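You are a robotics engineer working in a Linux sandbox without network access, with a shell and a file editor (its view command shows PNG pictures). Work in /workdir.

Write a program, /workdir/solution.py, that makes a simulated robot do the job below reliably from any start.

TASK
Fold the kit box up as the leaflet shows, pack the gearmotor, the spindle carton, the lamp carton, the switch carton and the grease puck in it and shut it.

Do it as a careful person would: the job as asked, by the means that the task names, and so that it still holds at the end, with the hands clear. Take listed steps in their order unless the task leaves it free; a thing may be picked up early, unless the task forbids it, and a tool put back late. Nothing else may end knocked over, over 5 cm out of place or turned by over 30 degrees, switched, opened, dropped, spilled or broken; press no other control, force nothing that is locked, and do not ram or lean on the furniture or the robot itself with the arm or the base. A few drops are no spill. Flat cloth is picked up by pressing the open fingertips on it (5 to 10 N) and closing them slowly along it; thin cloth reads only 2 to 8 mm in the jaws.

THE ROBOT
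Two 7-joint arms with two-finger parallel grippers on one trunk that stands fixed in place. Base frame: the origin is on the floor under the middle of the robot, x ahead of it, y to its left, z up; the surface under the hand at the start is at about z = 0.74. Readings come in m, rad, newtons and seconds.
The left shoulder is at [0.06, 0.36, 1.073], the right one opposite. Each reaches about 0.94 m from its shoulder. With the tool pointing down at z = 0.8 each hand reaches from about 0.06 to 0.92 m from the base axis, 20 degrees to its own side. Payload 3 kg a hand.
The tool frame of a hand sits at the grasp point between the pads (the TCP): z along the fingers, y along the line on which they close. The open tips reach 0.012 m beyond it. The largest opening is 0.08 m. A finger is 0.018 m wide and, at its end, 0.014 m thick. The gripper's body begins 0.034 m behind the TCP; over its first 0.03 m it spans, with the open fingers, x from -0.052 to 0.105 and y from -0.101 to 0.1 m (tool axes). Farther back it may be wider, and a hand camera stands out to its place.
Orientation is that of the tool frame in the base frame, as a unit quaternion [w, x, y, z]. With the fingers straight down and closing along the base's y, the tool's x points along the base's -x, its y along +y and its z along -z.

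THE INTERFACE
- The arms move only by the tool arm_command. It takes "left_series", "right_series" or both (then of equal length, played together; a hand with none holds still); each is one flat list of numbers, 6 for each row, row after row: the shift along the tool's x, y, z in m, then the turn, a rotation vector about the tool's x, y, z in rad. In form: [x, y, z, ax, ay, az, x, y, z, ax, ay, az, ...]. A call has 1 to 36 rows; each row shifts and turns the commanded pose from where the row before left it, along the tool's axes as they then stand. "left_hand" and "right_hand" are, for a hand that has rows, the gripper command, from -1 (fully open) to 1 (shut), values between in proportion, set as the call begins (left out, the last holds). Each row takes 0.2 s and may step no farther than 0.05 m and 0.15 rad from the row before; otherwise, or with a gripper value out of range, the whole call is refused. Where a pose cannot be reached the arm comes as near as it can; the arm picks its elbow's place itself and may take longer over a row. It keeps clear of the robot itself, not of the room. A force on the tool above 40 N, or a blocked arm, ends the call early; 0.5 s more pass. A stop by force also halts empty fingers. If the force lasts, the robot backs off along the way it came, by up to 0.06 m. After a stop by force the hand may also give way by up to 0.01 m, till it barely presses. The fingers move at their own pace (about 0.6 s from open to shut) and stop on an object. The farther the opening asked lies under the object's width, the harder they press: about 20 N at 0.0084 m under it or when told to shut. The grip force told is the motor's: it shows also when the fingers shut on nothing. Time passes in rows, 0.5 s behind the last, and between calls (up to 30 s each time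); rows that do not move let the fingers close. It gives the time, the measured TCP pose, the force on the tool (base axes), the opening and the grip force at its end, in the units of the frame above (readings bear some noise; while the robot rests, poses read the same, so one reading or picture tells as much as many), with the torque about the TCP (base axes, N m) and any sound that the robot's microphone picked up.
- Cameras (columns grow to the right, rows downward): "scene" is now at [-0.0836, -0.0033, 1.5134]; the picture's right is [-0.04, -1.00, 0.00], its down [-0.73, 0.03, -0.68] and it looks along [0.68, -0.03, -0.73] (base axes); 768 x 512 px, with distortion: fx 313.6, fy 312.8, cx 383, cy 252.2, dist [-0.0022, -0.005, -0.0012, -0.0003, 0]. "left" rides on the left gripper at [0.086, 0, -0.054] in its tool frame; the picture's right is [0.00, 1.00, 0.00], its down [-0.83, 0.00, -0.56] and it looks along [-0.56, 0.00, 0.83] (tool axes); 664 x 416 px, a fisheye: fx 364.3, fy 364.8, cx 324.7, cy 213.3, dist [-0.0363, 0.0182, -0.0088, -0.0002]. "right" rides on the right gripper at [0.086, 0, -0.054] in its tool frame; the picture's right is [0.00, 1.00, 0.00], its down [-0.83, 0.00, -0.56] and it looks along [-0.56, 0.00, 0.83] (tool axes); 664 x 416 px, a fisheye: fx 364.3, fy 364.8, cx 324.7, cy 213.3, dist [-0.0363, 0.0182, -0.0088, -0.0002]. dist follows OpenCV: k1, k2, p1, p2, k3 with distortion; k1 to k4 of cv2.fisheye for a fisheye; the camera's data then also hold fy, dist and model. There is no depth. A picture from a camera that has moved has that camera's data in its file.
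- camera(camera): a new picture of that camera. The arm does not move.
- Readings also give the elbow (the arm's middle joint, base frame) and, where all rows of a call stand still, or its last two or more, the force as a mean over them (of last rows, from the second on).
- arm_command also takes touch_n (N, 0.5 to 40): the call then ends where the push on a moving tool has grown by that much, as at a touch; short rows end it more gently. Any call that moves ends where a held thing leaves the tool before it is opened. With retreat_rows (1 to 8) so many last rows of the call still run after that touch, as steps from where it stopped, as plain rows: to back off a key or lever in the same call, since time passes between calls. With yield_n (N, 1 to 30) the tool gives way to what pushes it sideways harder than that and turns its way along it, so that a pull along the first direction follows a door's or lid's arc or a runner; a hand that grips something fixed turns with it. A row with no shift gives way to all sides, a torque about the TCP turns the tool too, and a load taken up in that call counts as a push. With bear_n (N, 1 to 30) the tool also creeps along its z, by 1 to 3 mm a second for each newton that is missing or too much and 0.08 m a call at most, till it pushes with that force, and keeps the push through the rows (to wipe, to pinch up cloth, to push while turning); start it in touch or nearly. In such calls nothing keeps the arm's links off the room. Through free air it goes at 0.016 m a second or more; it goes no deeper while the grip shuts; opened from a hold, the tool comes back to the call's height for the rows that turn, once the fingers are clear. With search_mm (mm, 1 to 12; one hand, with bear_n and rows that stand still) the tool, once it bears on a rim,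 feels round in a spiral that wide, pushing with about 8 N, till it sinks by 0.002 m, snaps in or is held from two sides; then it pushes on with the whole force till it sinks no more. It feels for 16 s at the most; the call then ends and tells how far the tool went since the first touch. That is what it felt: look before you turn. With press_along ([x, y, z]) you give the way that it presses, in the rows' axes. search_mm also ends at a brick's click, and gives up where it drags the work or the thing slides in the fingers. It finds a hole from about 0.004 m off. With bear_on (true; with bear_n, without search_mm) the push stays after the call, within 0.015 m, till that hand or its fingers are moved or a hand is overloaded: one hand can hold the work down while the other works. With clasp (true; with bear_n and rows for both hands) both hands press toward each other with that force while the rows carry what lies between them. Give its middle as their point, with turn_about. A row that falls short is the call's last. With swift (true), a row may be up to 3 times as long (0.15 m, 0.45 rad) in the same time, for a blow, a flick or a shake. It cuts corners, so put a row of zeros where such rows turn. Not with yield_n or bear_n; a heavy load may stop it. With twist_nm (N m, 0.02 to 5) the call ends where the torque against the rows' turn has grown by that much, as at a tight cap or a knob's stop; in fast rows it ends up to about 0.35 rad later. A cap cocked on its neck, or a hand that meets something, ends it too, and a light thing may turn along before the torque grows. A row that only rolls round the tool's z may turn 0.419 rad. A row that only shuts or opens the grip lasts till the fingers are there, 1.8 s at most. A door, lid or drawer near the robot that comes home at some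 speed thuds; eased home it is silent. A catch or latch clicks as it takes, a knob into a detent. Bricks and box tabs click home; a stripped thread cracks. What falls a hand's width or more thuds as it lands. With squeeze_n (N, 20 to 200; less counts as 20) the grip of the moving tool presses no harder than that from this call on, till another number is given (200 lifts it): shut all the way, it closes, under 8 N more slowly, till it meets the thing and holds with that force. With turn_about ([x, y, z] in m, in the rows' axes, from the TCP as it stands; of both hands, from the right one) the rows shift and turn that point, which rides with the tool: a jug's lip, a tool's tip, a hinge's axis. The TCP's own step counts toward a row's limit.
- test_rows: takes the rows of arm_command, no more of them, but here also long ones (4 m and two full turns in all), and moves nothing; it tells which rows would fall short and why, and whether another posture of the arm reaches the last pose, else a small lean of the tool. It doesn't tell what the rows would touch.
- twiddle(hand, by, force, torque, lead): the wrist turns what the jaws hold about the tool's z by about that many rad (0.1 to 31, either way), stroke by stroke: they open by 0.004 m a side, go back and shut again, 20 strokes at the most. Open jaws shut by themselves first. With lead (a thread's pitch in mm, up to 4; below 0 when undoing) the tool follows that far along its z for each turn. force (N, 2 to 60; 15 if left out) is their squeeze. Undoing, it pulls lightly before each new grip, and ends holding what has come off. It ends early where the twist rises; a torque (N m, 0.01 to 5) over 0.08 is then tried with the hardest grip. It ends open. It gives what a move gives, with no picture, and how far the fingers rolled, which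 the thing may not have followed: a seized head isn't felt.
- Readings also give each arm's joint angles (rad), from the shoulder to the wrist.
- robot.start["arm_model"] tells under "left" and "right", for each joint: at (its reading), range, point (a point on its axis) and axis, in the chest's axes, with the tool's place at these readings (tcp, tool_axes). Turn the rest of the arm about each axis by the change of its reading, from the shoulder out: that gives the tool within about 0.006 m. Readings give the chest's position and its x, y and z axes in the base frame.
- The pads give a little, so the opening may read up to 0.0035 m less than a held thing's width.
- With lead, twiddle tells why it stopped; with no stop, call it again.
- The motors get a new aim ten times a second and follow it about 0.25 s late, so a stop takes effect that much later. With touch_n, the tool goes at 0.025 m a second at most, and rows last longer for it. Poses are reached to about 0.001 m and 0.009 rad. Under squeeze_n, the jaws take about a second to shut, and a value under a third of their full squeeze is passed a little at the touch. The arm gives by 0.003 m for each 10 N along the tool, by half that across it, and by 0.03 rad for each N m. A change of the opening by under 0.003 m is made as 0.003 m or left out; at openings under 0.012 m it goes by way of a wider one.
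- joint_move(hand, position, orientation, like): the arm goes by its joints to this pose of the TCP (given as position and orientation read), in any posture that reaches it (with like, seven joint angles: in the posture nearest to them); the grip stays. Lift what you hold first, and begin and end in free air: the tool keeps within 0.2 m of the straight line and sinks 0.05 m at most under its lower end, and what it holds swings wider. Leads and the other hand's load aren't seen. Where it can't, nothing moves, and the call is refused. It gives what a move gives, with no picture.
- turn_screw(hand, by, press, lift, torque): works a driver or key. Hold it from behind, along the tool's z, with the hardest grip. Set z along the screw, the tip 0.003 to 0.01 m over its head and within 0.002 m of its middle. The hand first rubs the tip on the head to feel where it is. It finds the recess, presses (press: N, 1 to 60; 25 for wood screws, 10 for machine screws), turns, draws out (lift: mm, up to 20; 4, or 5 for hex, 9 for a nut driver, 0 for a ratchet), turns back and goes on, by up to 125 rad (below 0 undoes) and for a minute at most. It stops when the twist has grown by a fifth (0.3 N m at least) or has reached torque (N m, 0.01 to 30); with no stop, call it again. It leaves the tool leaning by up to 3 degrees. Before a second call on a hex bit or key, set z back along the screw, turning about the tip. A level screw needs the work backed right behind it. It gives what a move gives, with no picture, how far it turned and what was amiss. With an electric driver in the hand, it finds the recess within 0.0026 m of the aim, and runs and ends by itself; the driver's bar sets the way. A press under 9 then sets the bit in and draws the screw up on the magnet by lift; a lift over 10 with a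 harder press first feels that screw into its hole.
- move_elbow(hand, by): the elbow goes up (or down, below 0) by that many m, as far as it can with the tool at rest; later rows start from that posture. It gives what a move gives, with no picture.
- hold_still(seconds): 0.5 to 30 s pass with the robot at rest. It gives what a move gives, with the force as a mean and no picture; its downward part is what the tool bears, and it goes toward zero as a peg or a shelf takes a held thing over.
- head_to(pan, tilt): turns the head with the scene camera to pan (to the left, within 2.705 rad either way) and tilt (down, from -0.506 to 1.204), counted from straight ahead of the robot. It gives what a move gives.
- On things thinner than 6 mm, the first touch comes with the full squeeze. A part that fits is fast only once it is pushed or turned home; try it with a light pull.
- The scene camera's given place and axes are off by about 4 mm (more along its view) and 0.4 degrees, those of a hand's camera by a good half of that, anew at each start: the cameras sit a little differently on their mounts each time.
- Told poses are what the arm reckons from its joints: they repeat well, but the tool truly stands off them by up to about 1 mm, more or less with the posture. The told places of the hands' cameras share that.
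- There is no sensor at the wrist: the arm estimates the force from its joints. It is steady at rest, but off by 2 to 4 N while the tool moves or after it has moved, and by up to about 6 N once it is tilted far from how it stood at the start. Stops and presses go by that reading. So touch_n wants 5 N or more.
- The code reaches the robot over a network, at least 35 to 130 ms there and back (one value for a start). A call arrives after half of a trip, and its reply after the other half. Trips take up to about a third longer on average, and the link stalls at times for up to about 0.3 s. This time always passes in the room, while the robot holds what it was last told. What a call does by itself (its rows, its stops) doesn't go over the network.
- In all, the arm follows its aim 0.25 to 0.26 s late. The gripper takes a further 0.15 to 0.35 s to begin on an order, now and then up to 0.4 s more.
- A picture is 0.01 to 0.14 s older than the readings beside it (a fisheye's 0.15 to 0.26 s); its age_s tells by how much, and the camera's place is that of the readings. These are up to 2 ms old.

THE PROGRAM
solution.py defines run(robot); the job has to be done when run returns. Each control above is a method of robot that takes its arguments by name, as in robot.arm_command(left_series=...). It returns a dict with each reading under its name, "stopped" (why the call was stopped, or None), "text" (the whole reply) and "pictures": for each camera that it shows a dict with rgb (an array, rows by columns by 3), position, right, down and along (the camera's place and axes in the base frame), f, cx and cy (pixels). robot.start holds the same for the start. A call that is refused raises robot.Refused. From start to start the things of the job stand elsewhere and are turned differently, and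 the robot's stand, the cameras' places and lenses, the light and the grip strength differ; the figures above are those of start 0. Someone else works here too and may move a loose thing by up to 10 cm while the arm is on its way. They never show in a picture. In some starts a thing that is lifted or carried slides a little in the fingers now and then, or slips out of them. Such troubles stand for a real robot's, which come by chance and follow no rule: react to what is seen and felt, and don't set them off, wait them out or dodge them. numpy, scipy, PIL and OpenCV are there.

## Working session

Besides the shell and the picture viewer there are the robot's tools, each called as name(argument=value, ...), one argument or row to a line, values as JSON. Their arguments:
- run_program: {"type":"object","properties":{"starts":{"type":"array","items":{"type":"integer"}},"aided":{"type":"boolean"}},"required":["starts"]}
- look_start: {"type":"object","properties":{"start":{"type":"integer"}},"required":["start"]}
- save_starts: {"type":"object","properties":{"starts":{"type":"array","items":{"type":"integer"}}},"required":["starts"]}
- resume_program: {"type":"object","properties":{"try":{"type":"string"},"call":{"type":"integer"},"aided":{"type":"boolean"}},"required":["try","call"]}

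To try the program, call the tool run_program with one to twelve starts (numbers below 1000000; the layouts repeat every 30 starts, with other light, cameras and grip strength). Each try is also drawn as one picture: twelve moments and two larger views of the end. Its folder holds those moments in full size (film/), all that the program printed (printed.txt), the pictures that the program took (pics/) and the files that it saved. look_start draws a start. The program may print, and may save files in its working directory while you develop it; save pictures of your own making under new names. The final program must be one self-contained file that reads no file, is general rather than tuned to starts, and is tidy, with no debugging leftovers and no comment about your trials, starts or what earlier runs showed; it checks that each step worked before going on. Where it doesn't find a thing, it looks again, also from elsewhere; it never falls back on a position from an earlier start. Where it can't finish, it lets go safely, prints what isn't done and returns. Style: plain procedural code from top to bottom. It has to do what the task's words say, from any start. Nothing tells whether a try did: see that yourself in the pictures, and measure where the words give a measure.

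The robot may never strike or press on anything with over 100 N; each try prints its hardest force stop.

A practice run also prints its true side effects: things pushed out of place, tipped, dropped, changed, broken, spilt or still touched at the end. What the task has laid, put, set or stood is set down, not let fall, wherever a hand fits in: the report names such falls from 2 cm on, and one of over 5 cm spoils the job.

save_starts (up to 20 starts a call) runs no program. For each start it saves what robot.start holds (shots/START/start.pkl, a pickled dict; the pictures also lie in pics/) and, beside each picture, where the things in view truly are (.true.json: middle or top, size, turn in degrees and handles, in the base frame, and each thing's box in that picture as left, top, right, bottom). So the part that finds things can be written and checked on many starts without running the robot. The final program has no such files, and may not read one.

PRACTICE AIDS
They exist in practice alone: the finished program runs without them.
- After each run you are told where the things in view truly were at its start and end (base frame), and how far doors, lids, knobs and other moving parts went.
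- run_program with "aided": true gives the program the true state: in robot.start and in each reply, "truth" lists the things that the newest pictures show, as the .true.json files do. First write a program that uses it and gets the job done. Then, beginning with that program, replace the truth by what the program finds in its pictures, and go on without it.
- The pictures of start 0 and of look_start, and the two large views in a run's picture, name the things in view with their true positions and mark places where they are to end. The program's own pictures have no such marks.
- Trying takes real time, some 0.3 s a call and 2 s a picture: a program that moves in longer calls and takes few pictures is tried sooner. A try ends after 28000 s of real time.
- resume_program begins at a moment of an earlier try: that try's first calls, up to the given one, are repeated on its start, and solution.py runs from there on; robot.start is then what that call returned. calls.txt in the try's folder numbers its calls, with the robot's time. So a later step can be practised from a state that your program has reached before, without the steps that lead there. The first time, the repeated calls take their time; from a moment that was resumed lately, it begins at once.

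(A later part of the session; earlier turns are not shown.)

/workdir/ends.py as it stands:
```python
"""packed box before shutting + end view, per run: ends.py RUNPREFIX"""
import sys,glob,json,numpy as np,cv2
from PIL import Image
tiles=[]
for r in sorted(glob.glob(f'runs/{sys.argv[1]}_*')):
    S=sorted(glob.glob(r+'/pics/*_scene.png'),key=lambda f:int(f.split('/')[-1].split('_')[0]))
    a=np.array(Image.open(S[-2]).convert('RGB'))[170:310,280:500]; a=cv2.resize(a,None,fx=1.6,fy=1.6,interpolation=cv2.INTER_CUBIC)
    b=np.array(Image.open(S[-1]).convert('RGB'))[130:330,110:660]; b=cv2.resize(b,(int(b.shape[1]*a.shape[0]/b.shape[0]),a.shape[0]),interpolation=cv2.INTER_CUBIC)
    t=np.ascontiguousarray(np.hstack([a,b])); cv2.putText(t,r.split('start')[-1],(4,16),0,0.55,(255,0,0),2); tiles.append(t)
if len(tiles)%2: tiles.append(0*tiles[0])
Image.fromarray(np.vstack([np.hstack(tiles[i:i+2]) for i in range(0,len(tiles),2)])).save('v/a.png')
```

run_program(
  starts=[2071,2078,2085,2092,2099,2106,2113,2120,2127,2134],
)

```text
start 2071: the program ran to its end; ended at 868 s after 456 calls; force stops 2, the hardest at 41 N; side effects: none; picture: runs/079_start2071/film.png
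truly, at the start (base frame, m): kit box middle [0.57, 0.065, 0.741], turned 155.0 degrees; gearmotor middle [0.682, 0.39, 0.756], turned 165.0 degrees; kit box inside top [0.57, 0.063, 0.743], turned 155.0 degrees; spindle carton middle [0.436, -0.456, 0.757], turned 104.0 degrees; lamp carton middle [0.637, -0.529, 0.756], turned -74.0 degrees; switch carton middle [0.665, -0.318, 0.751], turned -136.0 degrees; grease puck middle [0.468, 0.345, 0.755], turned 71.0 degrees; kit box front wall middle [0.623, 0.179, 0.741], turned to -0.0 degrees (shut 90.0, open 0.0); kit box wall top middle [0.634, 0.204, 0.741], turned to -0.0 degrees (shut 90.0, open 0.0); kit box inner wall middle [0.646, 0.228, 0.741], turned to 0.0 degrees (shut 90.0, open 0.0); kit box lid flap middle [0.418, -0.264, 0.741], turned to 0.0 degrees (shut 90.0, open 0.0); kit box left lid wing middle [0.566, -0.208, 0.741], turned to 0.0 degrees (shut 90.0, open 0.0); kit box lid middle [0.467, -0.159, 0.741], turned to 0.0 degrees (shut 90.0, open 0.0); kit box right front ear middle [0.514, 0.231, 0.741], turned to -0.0 degrees (shut 90.0, open 0.0); kit box left front ear middle [0.733, 0.13, 0.741], turned to -0.0 degrees (shut 90.0, open 0.0); kit box right side middle [0.461, 0.115, 0.741], turned to 0.0 degrees (shut 90.0, open 0.0)
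truly, at the end (base frame, m): kit box wall top middle [0.545, 0.208, 0.79], turned to 89.9 degrees (shut 90.0, open 0.0); kit box front wall middle [0.545, 0.211, 0.766], turned to 89.4 degrees (shut 90.0, open 0.0); kit box inner wall middle [0.545, 0.204, 0.766], turned to 89.3 degrees (shut 90.0, open 0.0); kit box lid flap middle [0.545, 0.2, 0.767], turned to 86.2 degrees (shut 90.0, open 0.0); kit box lid middle [0.546, 0.102, 0.788], turned to 93.5 degrees (shut 90.0, open 0.0); kit box right side middle [0.449, 0.109, 0.766], turned to 89.5 degrees (shut 90.0, open 0.0)
truly, parts that move: kit box front wall turns from 90 (shut) to 0 (open) degrees: -0 at the start, -0 to 90.4 on the way, 89.4 at the end; kit box wall top turns from 90 (shut) to 0 (open) degrees: -0 at the start, -0.1 to 97.2 on the way, 89.9 at the end; kit box inner wall turns from 90 (shut) to 0 (open) degrees: 0 at the start, 0 to 108.6 on the way, 89.3 at the end; kit box lid flap turns from 90 (shut) to 0 (open) degrees: 0 at the start, 0 to 119.9 on the way, 86.2 at the end; kit box left lid wing turns from 90 (shut) to 0 (open) degrees: 0 at the start, 0 to 172 on the way, 96.8 at the end; kit box lid turns from 90 (shut) to 0 (open) degrees: 0 at the start, 0 to 93.5 on the way, 93.5 at the end; kit box right front ear turns from 90 (shut) to 0 (open) degrees: -0 at the start, -27.3 to 170.7 on the way, 89.6 at the end; kit box left front ear turns from 90 (shut) to 0 (open) degrees: -0 at the start, -32.2 to 166.8 on the way, 89.6 at the end
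The box is folded, packed and shut.

start 2078: the program ran to its end; ended at 770 s after 371 calls; force stops 1, the hardest at 40 N; side effects: none; picture: runs/079_start2078/film.png
truly, at the start (base frame, m): kit box middle [0.558, -0.183, 0.741], turned -7.0 degrees; gearmotor middle [0.589, 0.426, 0.756], turned 13.0 degrees; kit box inside top [0.559, -0.182, 0.743], turned -7.0 degrees; spindle carton middle [0.731, -0.545, 0.757], turned -160.0 degrees; lamp carton middle [0.604, -0.491, 0.756], turned -150.0 degrees; switch carton middle [0.855, -0.456, 0.751], turned 166.0 degrees; grease puck middle [0.573, 0.248, 0.755], turned 0.0 degrees; kit box inner wall middle [0.538, -0.362, 0.741], turned to 0.0 degrees (shut 90.0, open 0.0); kit box wall top middle [0.541, -0.336, 0.741], turned to -0.0 degrees (shut 90.0, open 0.0); kit box front wall middle [0.544, -0.308, 0.741], turned to -0.0 degrees (shut 90.0, open 0.0); kit box left front ear middle [0.424, -0.296, 0.741], turned to -0.0 degrees (shut 90.0, open 0.0); kit box lid middle [0.586, 0.061, 0.741], turned to 0.0 degrees (shut 90.0, open 0.0); kit box back wall middle [0.573, -0.058, 0.741], turned to -0.0 degrees (shut 90.0, open 0.0); kit box left lid wing middle [0.476, 0.077, 0.741], turned to 0.0 degrees (shut 90.0, open 0.0); kit box left back ear middle [0.453, -0.045, 0.741], turned to 0.0 degrees (shut 90.0, open 0.0); kit box right lid wing middle [0.697, 0.052, 0.741], turned to 0.0 degrees (shut 90.0, open 0.0)
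truly, at the end (base frame, m): kit box wall top middle [0.594, -0.211, 0.79], turned to 89.9 degrees (shut 90.0, open 0.0); kit box front wall middle [0.595, -0.214, 0.766], turned to 89.4 degrees (shut 90.0, open 0.0); kit box inner wall middle [0.594, -0.207, 0.766], turned to 89.3 degrees (shut 90.0, open 0.0); kit box lid flap middle [0.594, -0.202, 0.767], turned to 86.4 degrees (shut 90.0, open 0.0); kit box left side middle [0.497, -0.113, 0.766], turned to 89.6 degrees (shut 90.0, open 0.0); kit box left lid wing middle [0.504, -0.109, 0.769], turned to 95.7 degrees (shut 90.0, open 0.0)
truly, parts that move: kit box inner wall turns from 90 (shut) to 0 (open) degrees: 0 at the start, 0 to 109.6 on the way, 89.3 at the end; kit box wall top turns from 90 (shut) to 0 (open) degrees: -0 at the start, -0.1 to 97.3 on the way, 89.9 at the end; kit box front wall turns from 90 (shut) to 0 (open) degrees: -0 at the start, -0 to 90.1 on the way, 89.4 at the end; kit box left front ear turns from 90 (shut) to 0 (open) degrees: -0 at the start, -24.9 to 171.9 on the way, 89.6 at the end; kit box lid turns from 90 (shut) to 0 (open) degrees: 0 at the start, -1.2 to 93.3 on the way, 93.3 at the end; kit box back wall turns from 90 (shut) to 0 (open) degrees: -0 at the start, -0.2 to 90.5 on the way, 87.5 at the end; kit box left lid wing turns from 90 (shut) to 0 (open) degrees: 0 at the start, 0 to 170.9 on the way, 95.7 at the end; kit box left back ear turns from 90 (shut) to 0 (open) degrees: 0 at the start, -24.9 to 172 on the way, 89.4 at the end
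The box is folded, packed and shut.

start 2085: the program ran to its end; ended at 820 s after 393 calls; force stops 3, the hardest at 44 N; side effects: none; picture: runs/079_start2085/film.png
truly, at the start (base frame, m): kit box middle [0.619, 0.003, 0.741], turned -24.0 degrees; gearmotor middle [0.468, 0.226, 0.756], turned -160.0 degrees; kit box inside top [0.62, 0.004, 0.743], turned -24.0 degrees; spindle carton middle [0.885, -0.2, 0.757], turned -65.0 degrees; lamp carton middle [0.643, -0.308, 0.756], turned 16.0 degrees; switch carton middle [0.555, -0.422, 0.751], turned -81.0 degrees; grease puck middle [0.762, 0.517, 0.755], turned -34.0 degrees; kit box left lid wing middle [0.617, 0.276, 0.741], turned to 0.0 degrees (shut 90.0, open 0.0); kit box lid middle [0.717, 0.228, 0.741], turned to 0.0 degrees (shut 90.0, open 0.0); kit box back wall middle [0.669, 0.118, 0.741], turned to -0.0 degrees (shut 90.0, open 0.0); kit box left back ear middle [0.559, 0.166, 0.741], turned to 0.0 degrees (shut 90.0, open 0.0); kit box lid flap middle [0.764, 0.335, 0.741], turned to 0.0 degrees (shut 90.0, open 0.0); kit box right lid wing middle [0.82, 0.187, 0.741], turned to 0.0 degrees (shut 90.0, open 0.0); kit box inner wall middle [0.547, -0.162, 0.741], turned to 0.0 degrees (shut 90.0, open 0.0); kit box right front ear middle [0.679, -0.162, 0.741], turned to -0.0 degrees (shut 90.0, open 0.0); kit box right back ear middle [0.779, 0.069, 0.741], turned to 0.0 degrees (shut 90.0, open 0.0)
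truly, at the end (base frame, m): kit box wall top middle [0.595, -0.208, 0.79], turned to 90.3 degrees (shut 90.0, open 0.0); kit box front wall middle [0.595, -0.211, 0.766], turned to 89.4 degrees (shut 90.0, open 0.0); kit box inner wall middle [0.595, -0.204, 0.766], turned to 88.8 degrees (shut 90.0, open 0.0); kit box lid flap middle [0.595, -0.2, 0.767], turned to 86.3 degrees (shut 90.0, open 0.0)
truly, parts that move: kit box left lid wing turns from 90 (shut) to 0 (open) degrees: 0 at the start, 0 to 171.5 on the way, 96.3 at the end; kit box lid turns from 90 (shut) to 0 (open) degrees: 0 at the start, -1.2 to 93.4 on the way, 93.4 at the end; kit box back wall turns from 90 (shut) to 0 (open) degrees: -0 at the start, -0.2 to 90.5 on the way, 87.5 at the end; kit box left back ear turns from 90 (shut) to 0 (open) degrees: 0 at the start, -27.3 to 172 on the way, 89.4 at the end; kit box lid flap turns from 90 (shut) to 0 (open) degrees: 0 at the start, 0 to 124 on the way, 86.3 at the end; kit box right lid wing turns from 90 (shut) to 0 (open) degrees: 0 at the start, 0 to 172 on the way, 97.2 at the end; kit box inner wall turns from 90 (shut) to 0 (open) degrees: 0 at the start, 0 to 109 on the way, 88.8 at the end; kit box right front ear turns from 90 (shut) to 0 (open) degrees: -0 at the start, -37.5 to 168.2 on the way, 89.6 at the end
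The box is folded, packed and shut.

start 2092: the program ran to its end; ended at 738 s after 366 calls; force stops 1, the hardest at 42 N; side effects: none; picture: runs/079_start2092/film.png
truly, at the start (base frame, m): kit box middle [0.662, -0.103, 0.741], turned 7.0 degrees; gearmotor middle [0.651, 0.501, 0.756], turned -75.0 degrees; kit box inside top [0.662, -0.101, 0.743], turned 7.0 degrees; spindle carton middle [0.478, -0.25, 0.757], turned 168.0 degrees; lamp carton middle [0.819, -0.354, 0.756], turned -165.0 degrees; switch carton middle [0.708, -0.413, 0.751], turned 73.0 degrees; grease puck middle [0.501, 0.292, 0.755], turned 6.0 degrees; kit box lid middle [0.631, 0.142, 0.741], turned to 0.0 degrees (shut 90.0, open 0.0); kit box left lid wing middle [0.521, 0.131, 0.741], turned to 0.0 degrees (shut 90.0, open 0.0); kit box back wall middle [0.646, 0.022, 0.741], turned to -0.0 degrees (shut 90.0, open 0.0); kit box lid flap middle [0.617, 0.257, 0.741], turned to 0.0 degrees (shut 90.0, open 0.0); kit box right lid wing middle [0.741, 0.159, 0.741], turned to 0.0 degrees (shut 90.0, open 0.0); kit box left back ear middle [0.527, 0.006, 0.741], turned to 0.0 degrees (shut 90.0, open 0.0); kit box left front ear middle [0.558, -0.244, 0.741], turned to -0.0 degrees (shut 90.0, open 0.0); kit box inner wall middle [0.684, -0.281, 0.741], turned to 0.0 degrees (shut 90.0, open 0.0); kit box wall top middle [0.681, -0.255, 0.741], turned to -0.0 degrees (shut 90.0, open 0.0)
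truly, at the end (base frame, m): kit box wall top middle [0.596, -0.209, 0.79], turned to 89.7 degrees (shut 90.0, open 0.0); kit box front wall middle [0.596, -0.213, 0.766], turned to 89.4 degrees (shut 90.0, open 0.0); kit box inner wall middle [0.596, -0.206, 0.766], turned to 89.5 degrees (shut 90.0, open 0.0); kit box lid flap middle [0.596, -0.201, 0.767], turned to 86.4 degrees (shut 90.0, open 0.0); kit box left side middle [0.498, -0.112, 0.766], turned to 89.5 degrees (shut 90.0, open 0.0)
truly, parts that move: kit box lid turns from 90 (shut) to 0 (open) degrees: 0 at the start, -1.1 to 93.3 on the way, 93.3 at the end; kit box left lid wing turns from 90 (shut) to 0 (open) degrees: 0 at the start, 0 to 171.2 on the way, 95.7 at the end; kit box back wall turns from 90 (shut) to 0 (open) degrees: -0 at the start, -0.2 to 90.5 on the way, 87.5 at the end; kit box lid flap turns from 90 (shut) to 0 (open) degrees: 0 at the start, 0 to 121.6 on the way, 86.4 at the end; kit box right lid wing turns from 90 (shut) to 0 (open) degrees: 0 at the start, 0 to 172 on the way, 97 at the end; kit box left back ear turns from 90 (shut) to 0 (open) degrees: 0 at the start, -27.5 to 172 on the way, 89.4 at the end; kit box left front ear turns from 90 (shut) to 0 (open) degrees: -0 at the start, -27.5 to 172 on the way, 89.6 at the end; kit box inner wall turns from 90 (shut) to 0 (open) degrees: 0 at the start, 0 to 109.3 on the way, 89.5 at the end
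The box is folded, packed and shut.

start 2099: the program ran to its end; ended at 775 s after 385 calls; force stops 5, the hardest at 40 N; side effects: none; picture: runs/079_start2099/film.png
truly, at the start (base frame, m): kit box middle [0.512, -0.147, 0.741], turned -18.0 degrees; gearmotor middle [0.425, 0.279, 0.756], turned 83.0 degrees; kit box inside top [0.512, -0.146, 0.743], turned -18.0 degrees; spindle carton middle [0.555, -0.59, 0.757], turned 141.0 degrees; lamp carton middle [0.416, -0.402, 0.756], turned -89.0 degrees; switch carton middle [0.573, -0.462, 0.751], turned -117.0 degrees; grease puck middle [0.704, 0.255, 0.755], turned 72.0 degrees; kit box inner wall middle [0.456, -0.319, 0.741], turned to 0.0 degrees (shut 90.0, open 0.0); kit box wall top middle [0.464, -0.293, 0.741], turned to 0.0 degrees (shut 90.0, open 0.0); kit box front wall middle [0.473, -0.267, 0.741], turned to -0.0 degrees (shut 90.0, open 0.0); kit box right front ear middle [0.587, -0.306, 0.741], turned to -0.0 degrees (shut 90.0, open 0.0); kit box left front ear middle [0.358, -0.231, 0.741], turned to -0.0 degrees (shut 90.0, open 0.0); kit box left back ear middle [0.436, 0.009, 0.741], turned to 0.0 degrees (shut 90.0, open 0.0); kit box right side middle [0.627, -0.185, 0.741], turned to 0.0 degrees (shut 90.0, open 0.0); kit box left lid wing middle [0.483, 0.124, 0.741], turned to 0.0 degrees (shut 90.0, open 0.0); kit box back wall middle [0.551, -0.028, 0.741], turned to -0.0 degrees (shut 90.0, open 0.0)
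truly, at the end (base frame, m): kit box middle [0.568, -0.147, 0.741], turned 0.0 degrees; kit box wall top middle [0.569, -0.245, 0.79], turned to 90.3 degrees (shut 90.0, open 0.0); kit box front wall middle [0.569, -0.249, 0.766], turned to 89.4 degrees (shut 90.0, open 0.0); kit box inner wall middle [0.569, -0.241, 0.766], turned to 88.8 degrees (shut 90.0, open 0.0); kit box lid flap middle [0.569, -0.237, 0.766], turned to 86.1 degrees (shut 90.0, open 0.0); kit box left side middle [0.472, -0.147, 0.766], turned to 89.8 degrees (shut 90.0, open 0.0); kit box left lid wing middle [0.478, -0.143, 0.769], turned to 95.1 degrees (shut 90.0, open 0.0); kit box lid middle [0.568, -0.14, 0.788], turned to 93.6 degrees (shut 90.0, open 0.0)
truly, parts that move: kit box inner wall turns from 90 (shut) to 0 (open) degrees: 0 at the start, 0 to 109.8 on the way, 88.8 at the end; kit box wall top turns from 90 (shut) to 0 (open) degrees: 0 at the start, -0.1 to 97.3 on the way, 90.3 at the end; kit box front wall turns from 90 (shut) to 0 (open) degrees: -0 at the start, -0 to 90 on the way, 89.4 at the end; kit box right front ear turns from 90 (shut) to 0 (open) degrees: -0 at the start, -33 to 167 on the way, 89.6 at the end; kit box left front ear turns from 90 (shut) to 0 (open) degrees: -0 at the start, -25.6 to 171.6 on the way, 89.6 at the end; kit box left back ear turns from 90 (shut) to 0 (open) degrees: 0 at the start, -25.6 to 172 on the way, 89.4 at the end; kit box right side turns from 90 (shut) to 0 (open) degrees: 0 at the start, 0 to 148.1 on the way, 89.4 at the end; kit box left lid wing turns from 90 (shut) to 0 (open) degrees: 0 at the start, 0 to 170.4 on the way, 95.1 at the end
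The box is folded, packed and shut.

start 2106: the program ran to its end; ended at 792 s after 401 calls; force stops 2, the hardest at 40 N; side effects: none; picture: runs/079_start2106/film.png
truly, at the start (base frame, m): kit box middle [0.5, -0.149, 0.741], turned 14.0 degrees; gearmotor middle [0.454, 0.359, 0.756], turned -20.0 degrees; kit box inside top [0.5, -0.147, 0.743], turned 14.0 degrees; spindle carton middle [0.338, -0.429, 0.757], turned -20.0 degrees; lamp carton middle [0.443, -0.456, 0.756], turned 1.0 degrees; switch carton middle [0.65, -0.511, 0.751], turned 99.0 degrees; grease puck middle [0.549, 0.366, 0.755], turned -164.0 degrees; kit box inner wall middle [0.544, -0.323, 0.741], turned to 0.0 degrees (shut 90.0, open 0.0); kit box wall top middle [0.537, -0.297, 0.741], turned to -0.0 degrees (shut 90.0, open 0.0); kit box front wall middle [0.531, -0.271, 0.741], turned to -0.0 degrees (shut 90.0, open 0.0); kit box left front ear middle [0.414, -0.302, 0.741], turned to -0.0 degrees (shut 90.0, open 0.0); kit box lid middle [0.44, 0.09, 0.741], turned to 0.0 degrees (shut 90.0, open 0.0); kit box back wall middle [0.469, -0.027, 0.741], turned to -0.0 degrees (shut 90.0, open 0.0); kit box right lid wing middle [0.547, 0.12, 0.741], turned to 0.0 degrees (shut 90.0, open 0.0); kit box right back ear middle [0.586, 0.002, 0.741], turned to 0.0 degrees (shut 90.0, open 0.0); kit box left lid wing middle [0.332, 0.066, 0.741], turned to 0.0 degrees (shut 90.0, open 0.0)
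truly, at the end (base frame, m): kit box wall top middle [0.491, -0.207, 0.79], turned to 88.5 degrees (shut 90.0, open 0.0); kit box front wall middle [0.491, -0.21, 0.766], turned to 89.4 degrees (shut 90.0, open 0.0); kit box inner wall middle [0.491, -0.203, 0.766], turned to 90.7 degrees (shut 90.0, open 0.0); kit box lid flap middle [0.491, -0.199, 0.767], turned to 86.4 degrees (shut 90.0, open 0.0); kit box lid middle [0.488, -0.101, 0.788], turned to 93.2 degrees (shut 90.0, open 0.0)
truly, parts that move: kit box inner wall turns from 90 (shut) to 0 (open) degrees: 0 at the start, 0 to 108.7 on the way, 90.7 at the end; kit box wall top turns from 90 (shut) to 0 (open) degrees: -0 at the start, -0.1 to 97.6 on the way, 88.5 at the end; kit box front wall turns from 90 (shut) to 0 (open) degrees: -0 at the start, -0 to 89.9 on the way, 89.4 at the end; kit box left front ear turns from 90 (shut) to 0 (open) degrees: -0 at the start, -29.3 to 171.8 on the way, 89.6 at the end; kit box lid turns from 90 (shut) to 0 (open) degrees: 0 at the start, 0 to 93.2 on the way, 93.2 at the end; kit box back wall turns from 90 (shut) to 0 (open) degrees: -0 at the start, -0.1 to 90.5 on the way, 87.5 at the end; kit box right lid wing turns from 90 (shut) to 0 (open) degrees: 0 at the start, 0 to 172 on the way, 96.8 at the end; kit box right back ear turns from 90 (shut) to 0 (open) degrees: 0 at the start, -46 to 169.1 on the way, 89.5 at the end
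The box is folded, packed and shut.

start 2113: the program ran to its end; ended at 752 s after 367 calls; force stops 1, the hardest at 40 N; side effects: none; picture: runs/079_start2113/film.png
truly, at the start (base frame, m): kit box middle [0.666, -0.117, 0.741], turned 24.0 degrees; gearmotor middle [0.585, 0.347, 0.756], turned 139.0 degrees; kit box inside top [0.665, -0.115, 0.743], turned 24.0 degrees; spindle carton middle [0.653, -0.45, 0.757], turned 177.0 degrees; lamp carton middle [0.703, -0.516, 0.756], turned 179.0 degrees; switch carton middle [0.542, -0.384, 0.751], turned 110.0 degrees; grease puck middle [0.73, 0.21, 0.755], turned -46.0 degrees; kit box lid middle [0.565, 0.108, 0.741], turned to 0.0 degrees (shut 90.0, open 0.0); kit box left front ear middle [0.608, -0.282, 0.741], turned to -0.0 degrees (shut 90.0, open 0.0); kit box right lid wing middle [0.665, 0.156, 0.741], turned to 0.0 degrees (shut 90.0, open 0.0); kit box lid flap middle [0.518, 0.214, 0.741], turned to 0.0 degrees (shut 90.0, open 0.0); kit box left lid wing middle [0.463, 0.066, 0.741], turned to 0.0 degrees (shut 90.0, open 0.0); kit box left side middle [0.555, -0.166, 0.741], turned to 0.0 degrees (shut 90.0, open 0.0); kit box back wall middle [0.614, -0.002, 0.741], turned to -0.0 degrees (shut 90.0, open 0.0); kit box right back ear middle [0.725, 0.047, 0.741], turned to 0.0 degrees (shut 90.0, open 0.0); kit box left back ear middle [0.505, -0.052, 0.741], turned to 0.0 degrees (shut 90.0, open 0.0)
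truly, at the end (base frame, m): kit box wall top middle [0.606, -0.212, 0.79], turned to 90.0 degrees (shut 90.0, open 0.0); kit box front wall middle [0.606, -0.215, 0.766], turned to 89.4 degrees (shut 90.0, open 0.0); kit box inner wall middle [0.606, -0.208, 0.766], turned to 89.1 degrees (shut 90.0, open 0.0); kit box lid flap middle [0.606, -0.204, 0.766], turned to 86.2 degrees (shut 90.0, open 0.0); kit box left side middle [0.507, -0.116, 0.766], turned to 89.7 degrees (shut 90.0, open 0.0)
truly, parts that move: kit box lid turns from 90 (shut) to 0 (open) degrees: 0 at the start, -1.2 to 93.5 on the way, 93.5 at the end; kit box left front ear turns from 90 (shut) to 0 (open) degrees: -0 at the start, -27.9 to 171.9 on the way, 89.6 at the end; kit box right lid wing turns from 90 (shut) to 0 (open) degrees: 0 at the start, 0 to 172 on the way, 97.1 at the end; kit box lid flap turns from 90 (shut) to 0 (open) degrees: 0 at the start, 0 to 123.5 on the way, 86.2 at the end; kit box left lid wing turns from 90 (shut) to 0 (open) degrees: 0 at the start, 0 to 169 on the way, 94.8 at the end; kit box left side turns from 90 (shut) to 0 (open) degrees: 0 at the start, 0 to 146.4 on the way, 89.7 at the end; kit box back wall turns from 90 (shut) to 0 (open) degrees: -0 at the start, -0.3 to 90.5 on the way, 87.5 at the end; kit box right back ear turns from 90 (shut) to 0 (open) degrees: 0 at the start, -30.7 to 167.9 on the way, 89.5 at the end
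The box is folded, packed and shut.

start 2120: the program ran to its end; ended at 832 s after 411 calls; force stops 4, the hardest at 40 N; side effects: none; picture: runs/079_start2120/film.png
truly, at the start (base frame, m): kit box middle [0.493, -0.103, 0.741], turned 10.0 degrees; gearmotor middle [0.466, 0.392, 0.756], turned 37.0 degrees; kit box inside top [0.493, -0.101, 0.743], turned 10.0 degrees; spindle carton middle [0.717, -0.514, 0.757], turned 175.0 degrees; lamp carton middle [0.402, -0.385, 0.756], turned -45.0 degrees; switch carton middle [0.7, -0.307, 0.751], turned -112.0 degrees; grease puck middle [0.58, 0.424, 0.755], turned 45.0 degrees; kit box right lid wing middle [0.559, 0.162, 0.741], turned to 0.0 degrees (shut 90.0, open 0.0); kit box right back ear middle [0.59, 0.041, 0.741], turned to 0.0 degrees (shut 90.0, open 0.0); kit box lid middle [0.451, 0.14, 0.741], turned to 0.0 degrees (shut 90.0, open 0.0); leaflet middle [0.896, 0.048, 0.873], turned -95.0 degrees; kit box back wall middle [0.472, 0.021, 0.741], turned to -0.0 degrees (shut 90.0, open 0.0); kit box right side middle [0.612, -0.082, 0.741], turned to 0.0 degrees (shut 90.0, open 0.0); kit box lid flap middle [0.431, 0.254, 0.741], turned to 0.0 degrees (shut 90.0, open 0.0); kit box left lid wing middle [0.341, 0.124, 0.741], turned to 0.0 degrees (shut 90.0, open 0.0); kit box left back ear middle [0.353, 0.0, 0.741], turned to 0.0 degrees (shut 90.0, open 0.0)
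truly, at the end (base frame, m): kit box middle [0.568, -0.112, 0.741], turned 0.0 degrees; kit box wall top middle [0.569, -0.211, 0.79], turned to 89.1 degrees (shut 90.0, open 0.0); kit box front wall middle [0.569, -0.214, 0.766], turned to 89.4 degrees (shut 90.0, open 0.0); kit box inner wall middle [0.569, -0.207, 0.766], turned to 90.0 degrees (shut 90.0, open 0.0); kit box lid flap middle [0.569, -0.203, 0.767], turned to 86.4 degrees (shut 90.0, open 0.0); kit box left side middle [0.471, -0.113, 0.766], turned to 89.4 degrees (shut 90.0, open 0.0); kit box left lid wing middle [0.478, -0.109, 0.769], turned to 96.9 degrees (shut 90.0, open 0.0)
truly, parts that move: kit box right lid wing turns from 90 (shut) to 0 (open) degrees: 0 at the start, 0 to 172 on the way, 96.7 at the end; kit box right back ear turns from 90 (shut) to 0 (open) degrees: 0 at the start, -55.7 to 169.9 on the way, 89.5 at the end; kit box lid turns from 90 (shut) to 0 (open) degrees: 0 at the start, -1.2 to 93.3 on the way, 93.3 at the end; kit box back wall turns from 90 (shut) to 0 (open) degrees: -0 at the start, -0.1 to 90.6 on the way, 87.5 at the end; kit box right side turns from 90 (shut) to 0 (open) degrees: 0 at the start, 0 to 154 on the way, 89.3 at the end; kit box lid flap turns from 90 (shut) to 0 (open) degrees: 0 at the start, 0 to 122.9 on the way, 86.4 at the end; kit box left lid wing turns from 90 (shut) to 0 (open) degrees: 0 at the start, 0 to 172 on the way, 96.9 at the end; kit box left back ear turns from 90 (shut) to 0 (open) degrees: 0 at the start, -24.9 to 172 on the way, 89.4 at the end
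The box is folded, packed and shut.

start 2127: the program ran to its end; ended at 867 s after 456 calls; force stops 3, the hardest at 43 N; side effects: none; picture: runs/079_start2127/film.png
truly, at the start (base frame, m): kit box middle [0.613, -0.106, 0.741], turned -4.0 degrees; gearmotor middle [0.456, 0.437, 0.756], turned 84.0 degrees; kit box inside top [0.613, -0.104, 0.743], turned -4.0 degrees; spindle carton middle [0.712, -0.495, 0.757], turned -154.0 degrees; lamp carton middle [0.426, -0.272, 0.756], turned 98.0 degrees; switch carton middle [0.585, -0.404, 0.751], turned 153.0 degrees; grease puck middle [0.456, 0.233, 0.755], turned -47.0 degrees; kit box left lid wing middle [0.519, 0.15, 0.741], turned to 0.0 degrees (shut 90.0, open 0.0); kit box inner wall middle [0.601, -0.286, 0.741], turned to 0.0 degrees (shut 90.0, open 0.0); kit box wall top middle [0.603, -0.259, 0.741], turned to 0.0 degrees (shut 90.0, open 0.0); kit box left front ear middle [0.484, -0.225, 0.741], turned to -0.0 degrees (shut 90.0, open 0.0); kit box front wall middle [0.605, -0.232, 0.741], turned to -0.0 degrees (shut 90.0, open 0.0); kit box lid middle [0.629, 0.14, 0.741], turned to 0.0 degrees (shut 90.0, open 0.0); kit box lid flap middle [0.637, 0.255, 0.741], turned to 0.0 degrees (shut 90.0, open 0.0); kit box left back ear middle [0.501, 0.027, 0.741], turned to 0.0 degrees (shut 90.0, open 0.0); kit box back wall middle [0.621, 0.019, 0.741], turned to -0.0 degrees (shut 90.0, open 0.0)
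truly, at the end (base frame, m): kit box middle [0.565, -0.114, 0.741], turned 0.0 degrees; kit box wall top middle [0.565, -0.212, 0.79], turned to 90.3 degrees (shut 90.0, open 0.0); kit box front wall middle [0.565, -0.216, 0.766], turned to 89.4 degrees (shut 90.0, open 0.0); kit box inner wall middle [0.565, -0.209, 0.766], turned to 88.9 degrees (shut 90.0, open 0.0); kit box lid flap middle [0.565, -0.204, 0.767], turned to 86.2 degrees (shut 90.0, open 0.0); kit box left side middle [0.468, -0.114, 0.766], turned to 89.7 degrees (shut 90.0, open 0.0); kit box left lid wing middle [0.475, -0.11, 0.769], turned to 94.9 degrees (shut 90.0, open 0.0)
truly, parts that move: kit box left lid wing turns from 90 (shut) to 0 (open) degrees: 0 at the start, 0 to 170.1 on the way, 94.9 at the end; kit box inner wall turns from 90 (shut) to 0 (open) degrees: 0 at the start, 0 to 109.8 on the way, 88.9 at the end; kit box wall top turns from 90 (shut) to 0 (open) degrees: 0 at the start, -0.1 to 97.1 on the way, 90.3 at the end; kit box left front ear turns from 90 (shut) to 0 (open) degrees: -0 at the start, -24.9 to 171.5 on the way, 89.6 at the end; kit box front wall turns from 90 (shut) to 0 (open) degrees: -0 at the start, -0 to 90.3 on the way, 89.4 at the end; kit box lid turns from 90 (shut) to 0 (open) degrees: 0 at the start, 0 to 93.5 on the way, 93.5 at the end; kit box lid flap turns from 90 (shut) to 0 (open) degrees: 0 at the start, 0 to 121.9 on the way, 86.2 at the end; kit box left back ear turns from 90 (shut) to 0 (open) degrees: 0 at the start, -24.9 to 171.9 on the way, 89.4 at the end
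The box is folded, packed and shut.

start 2134: the program ran to its end; ended at 819 s after 435 calls; force stops 4, the hardest at 43 N; side effects: none; picture: runs/079_start2134/film.png
truly, at the start (base frame, m): kit box middle [0.568, -0.111, 0.741], turned 3.0 degrees; gearmotor middle [0.458, 0.394, 0.756], turned -148.0 degrees; kit box inside top [0.568, -0.11, 0.743], turned 3.0 degrees; spindle carton middle [0.526, -0.386, 0.757], turned -97.0 degrees; lamp carton middle [0.575, -0.473, 0.756], turned -122.0 degrees; switch carton middle [0.801, -0.406, 0.751], turned 125.0 degrees; grease puck middle [0.662, 0.34, 0.755], turned 50.0 degrees; kit box inner wall middle [0.576, -0.291, 0.741], turned to 0.0 degrees (shut 90.0, open 0.0); kit box wall top middle [0.575, -0.264, 0.741], turned to 0.0 degrees (shut 90.0, open 0.0); kit box left front ear middle [0.453, -0.244, 0.741], turned to -0.0 degrees (shut 90.0, open 0.0); kit box front wall middle [0.574, -0.237, 0.741], turned to -0.0 degrees (shut 90.0, open 0.0); kit box left back ear middle [0.441, 0.008, 0.741], turned to 0.0 degrees (shut 90.0, open 0.0); kit box left lid wing middle [0.445, 0.133, 0.741], turned to 0.0 degrees (shut 90.0, open 0.0); kit box back wall middle [0.562, 0.014, 0.741], turned to -0.0 degrees (shut 90.0, open 0.0); kit box lid middle [0.556, 0.135, 0.741], turned to 0.0 degrees (shut 90.0, open 0.0); kit box left side middle [0.447, -0.117, 0.741], turned to 0.0 degrees (shut 90.0, open 0.0)
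truly, at the end (base frame, m): kit box middle [0.564, -0.14, 0.741], turned 0.0 degrees; kit box wall top middle [0.565, -0.239, 0.79], turned to 90.4 degrees (shut 90.0, open 0.0); kit box front wall middle [0.565, -0.242, 0.766], turned to 89.4 degrees (shut 90.0, open 0.0); kit box inner wall middle [0.565, -0.235, 0.766], turned to 88.7 degrees (shut 90.0, open 0.0); kit box lid flap middle [0.565, -0.231, 0.766], turned to 86.1 degrees (shut 90.0, open 0.0); kit box left side middle [0.467, -0.141, 0.766], turned to 89.8 degrees (shut 90.0, open 0.0); kit box left lid wing middle [0.474, -0.137, 0.769], turned to 95.6 degrees (shut 90.0, open 0.0); kit box lid middle [0.564, -0.133, 0.788], turned to 93.6 degrees (shut 90.0, open 0.0)
truly, parts that move: kit box inner wall turns from 90 (shut) to 0 (open) degrees: 0 at the start, 0 to 108.9 on the way, 88.7 at the end; kit box wall top turns from 90 (shut) to 0 (open) degrees: 0 at the start, -0.1 to 98.1 on the way, 90.4 at the end; kit box left front ear turns from 90 (shut) to 0 (open) degrees: -0 at the start, -29 to 172 on the way, 89.6 at the end; kit box front wall turns from 90 (shut) to 0 (open) degrees: -0 at the start, -0 to 90.5 on the way, 89.4 at the end; kit box left back ear turns from 90 (shut) to 0 (open) degrees: 0 at the start, -29 to 171.1 on the way, 89.4 at the end; kit box left lid wing turns from 90 (shut) to 0 (open) degrees: 0 at the start, 0 to 171.1 on the way, 95.6 at the end; kit box back wall turns from 90 (shut) to 0 (open) degrees: -0 at the start, -0.2 to 90.5 on the way, 87.5 at the end; kit box lid turns from 90 (shut) to 0 (open) degrees: 0 at the start, -1.2 to 93.6 on the way, 93.6 at the end
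The gearmotor slipped out of the fingers.
The box is folded, packed and shut.
```

```bash
cd /workdir; python3 ends.py 079
```

```text
(no output)
```

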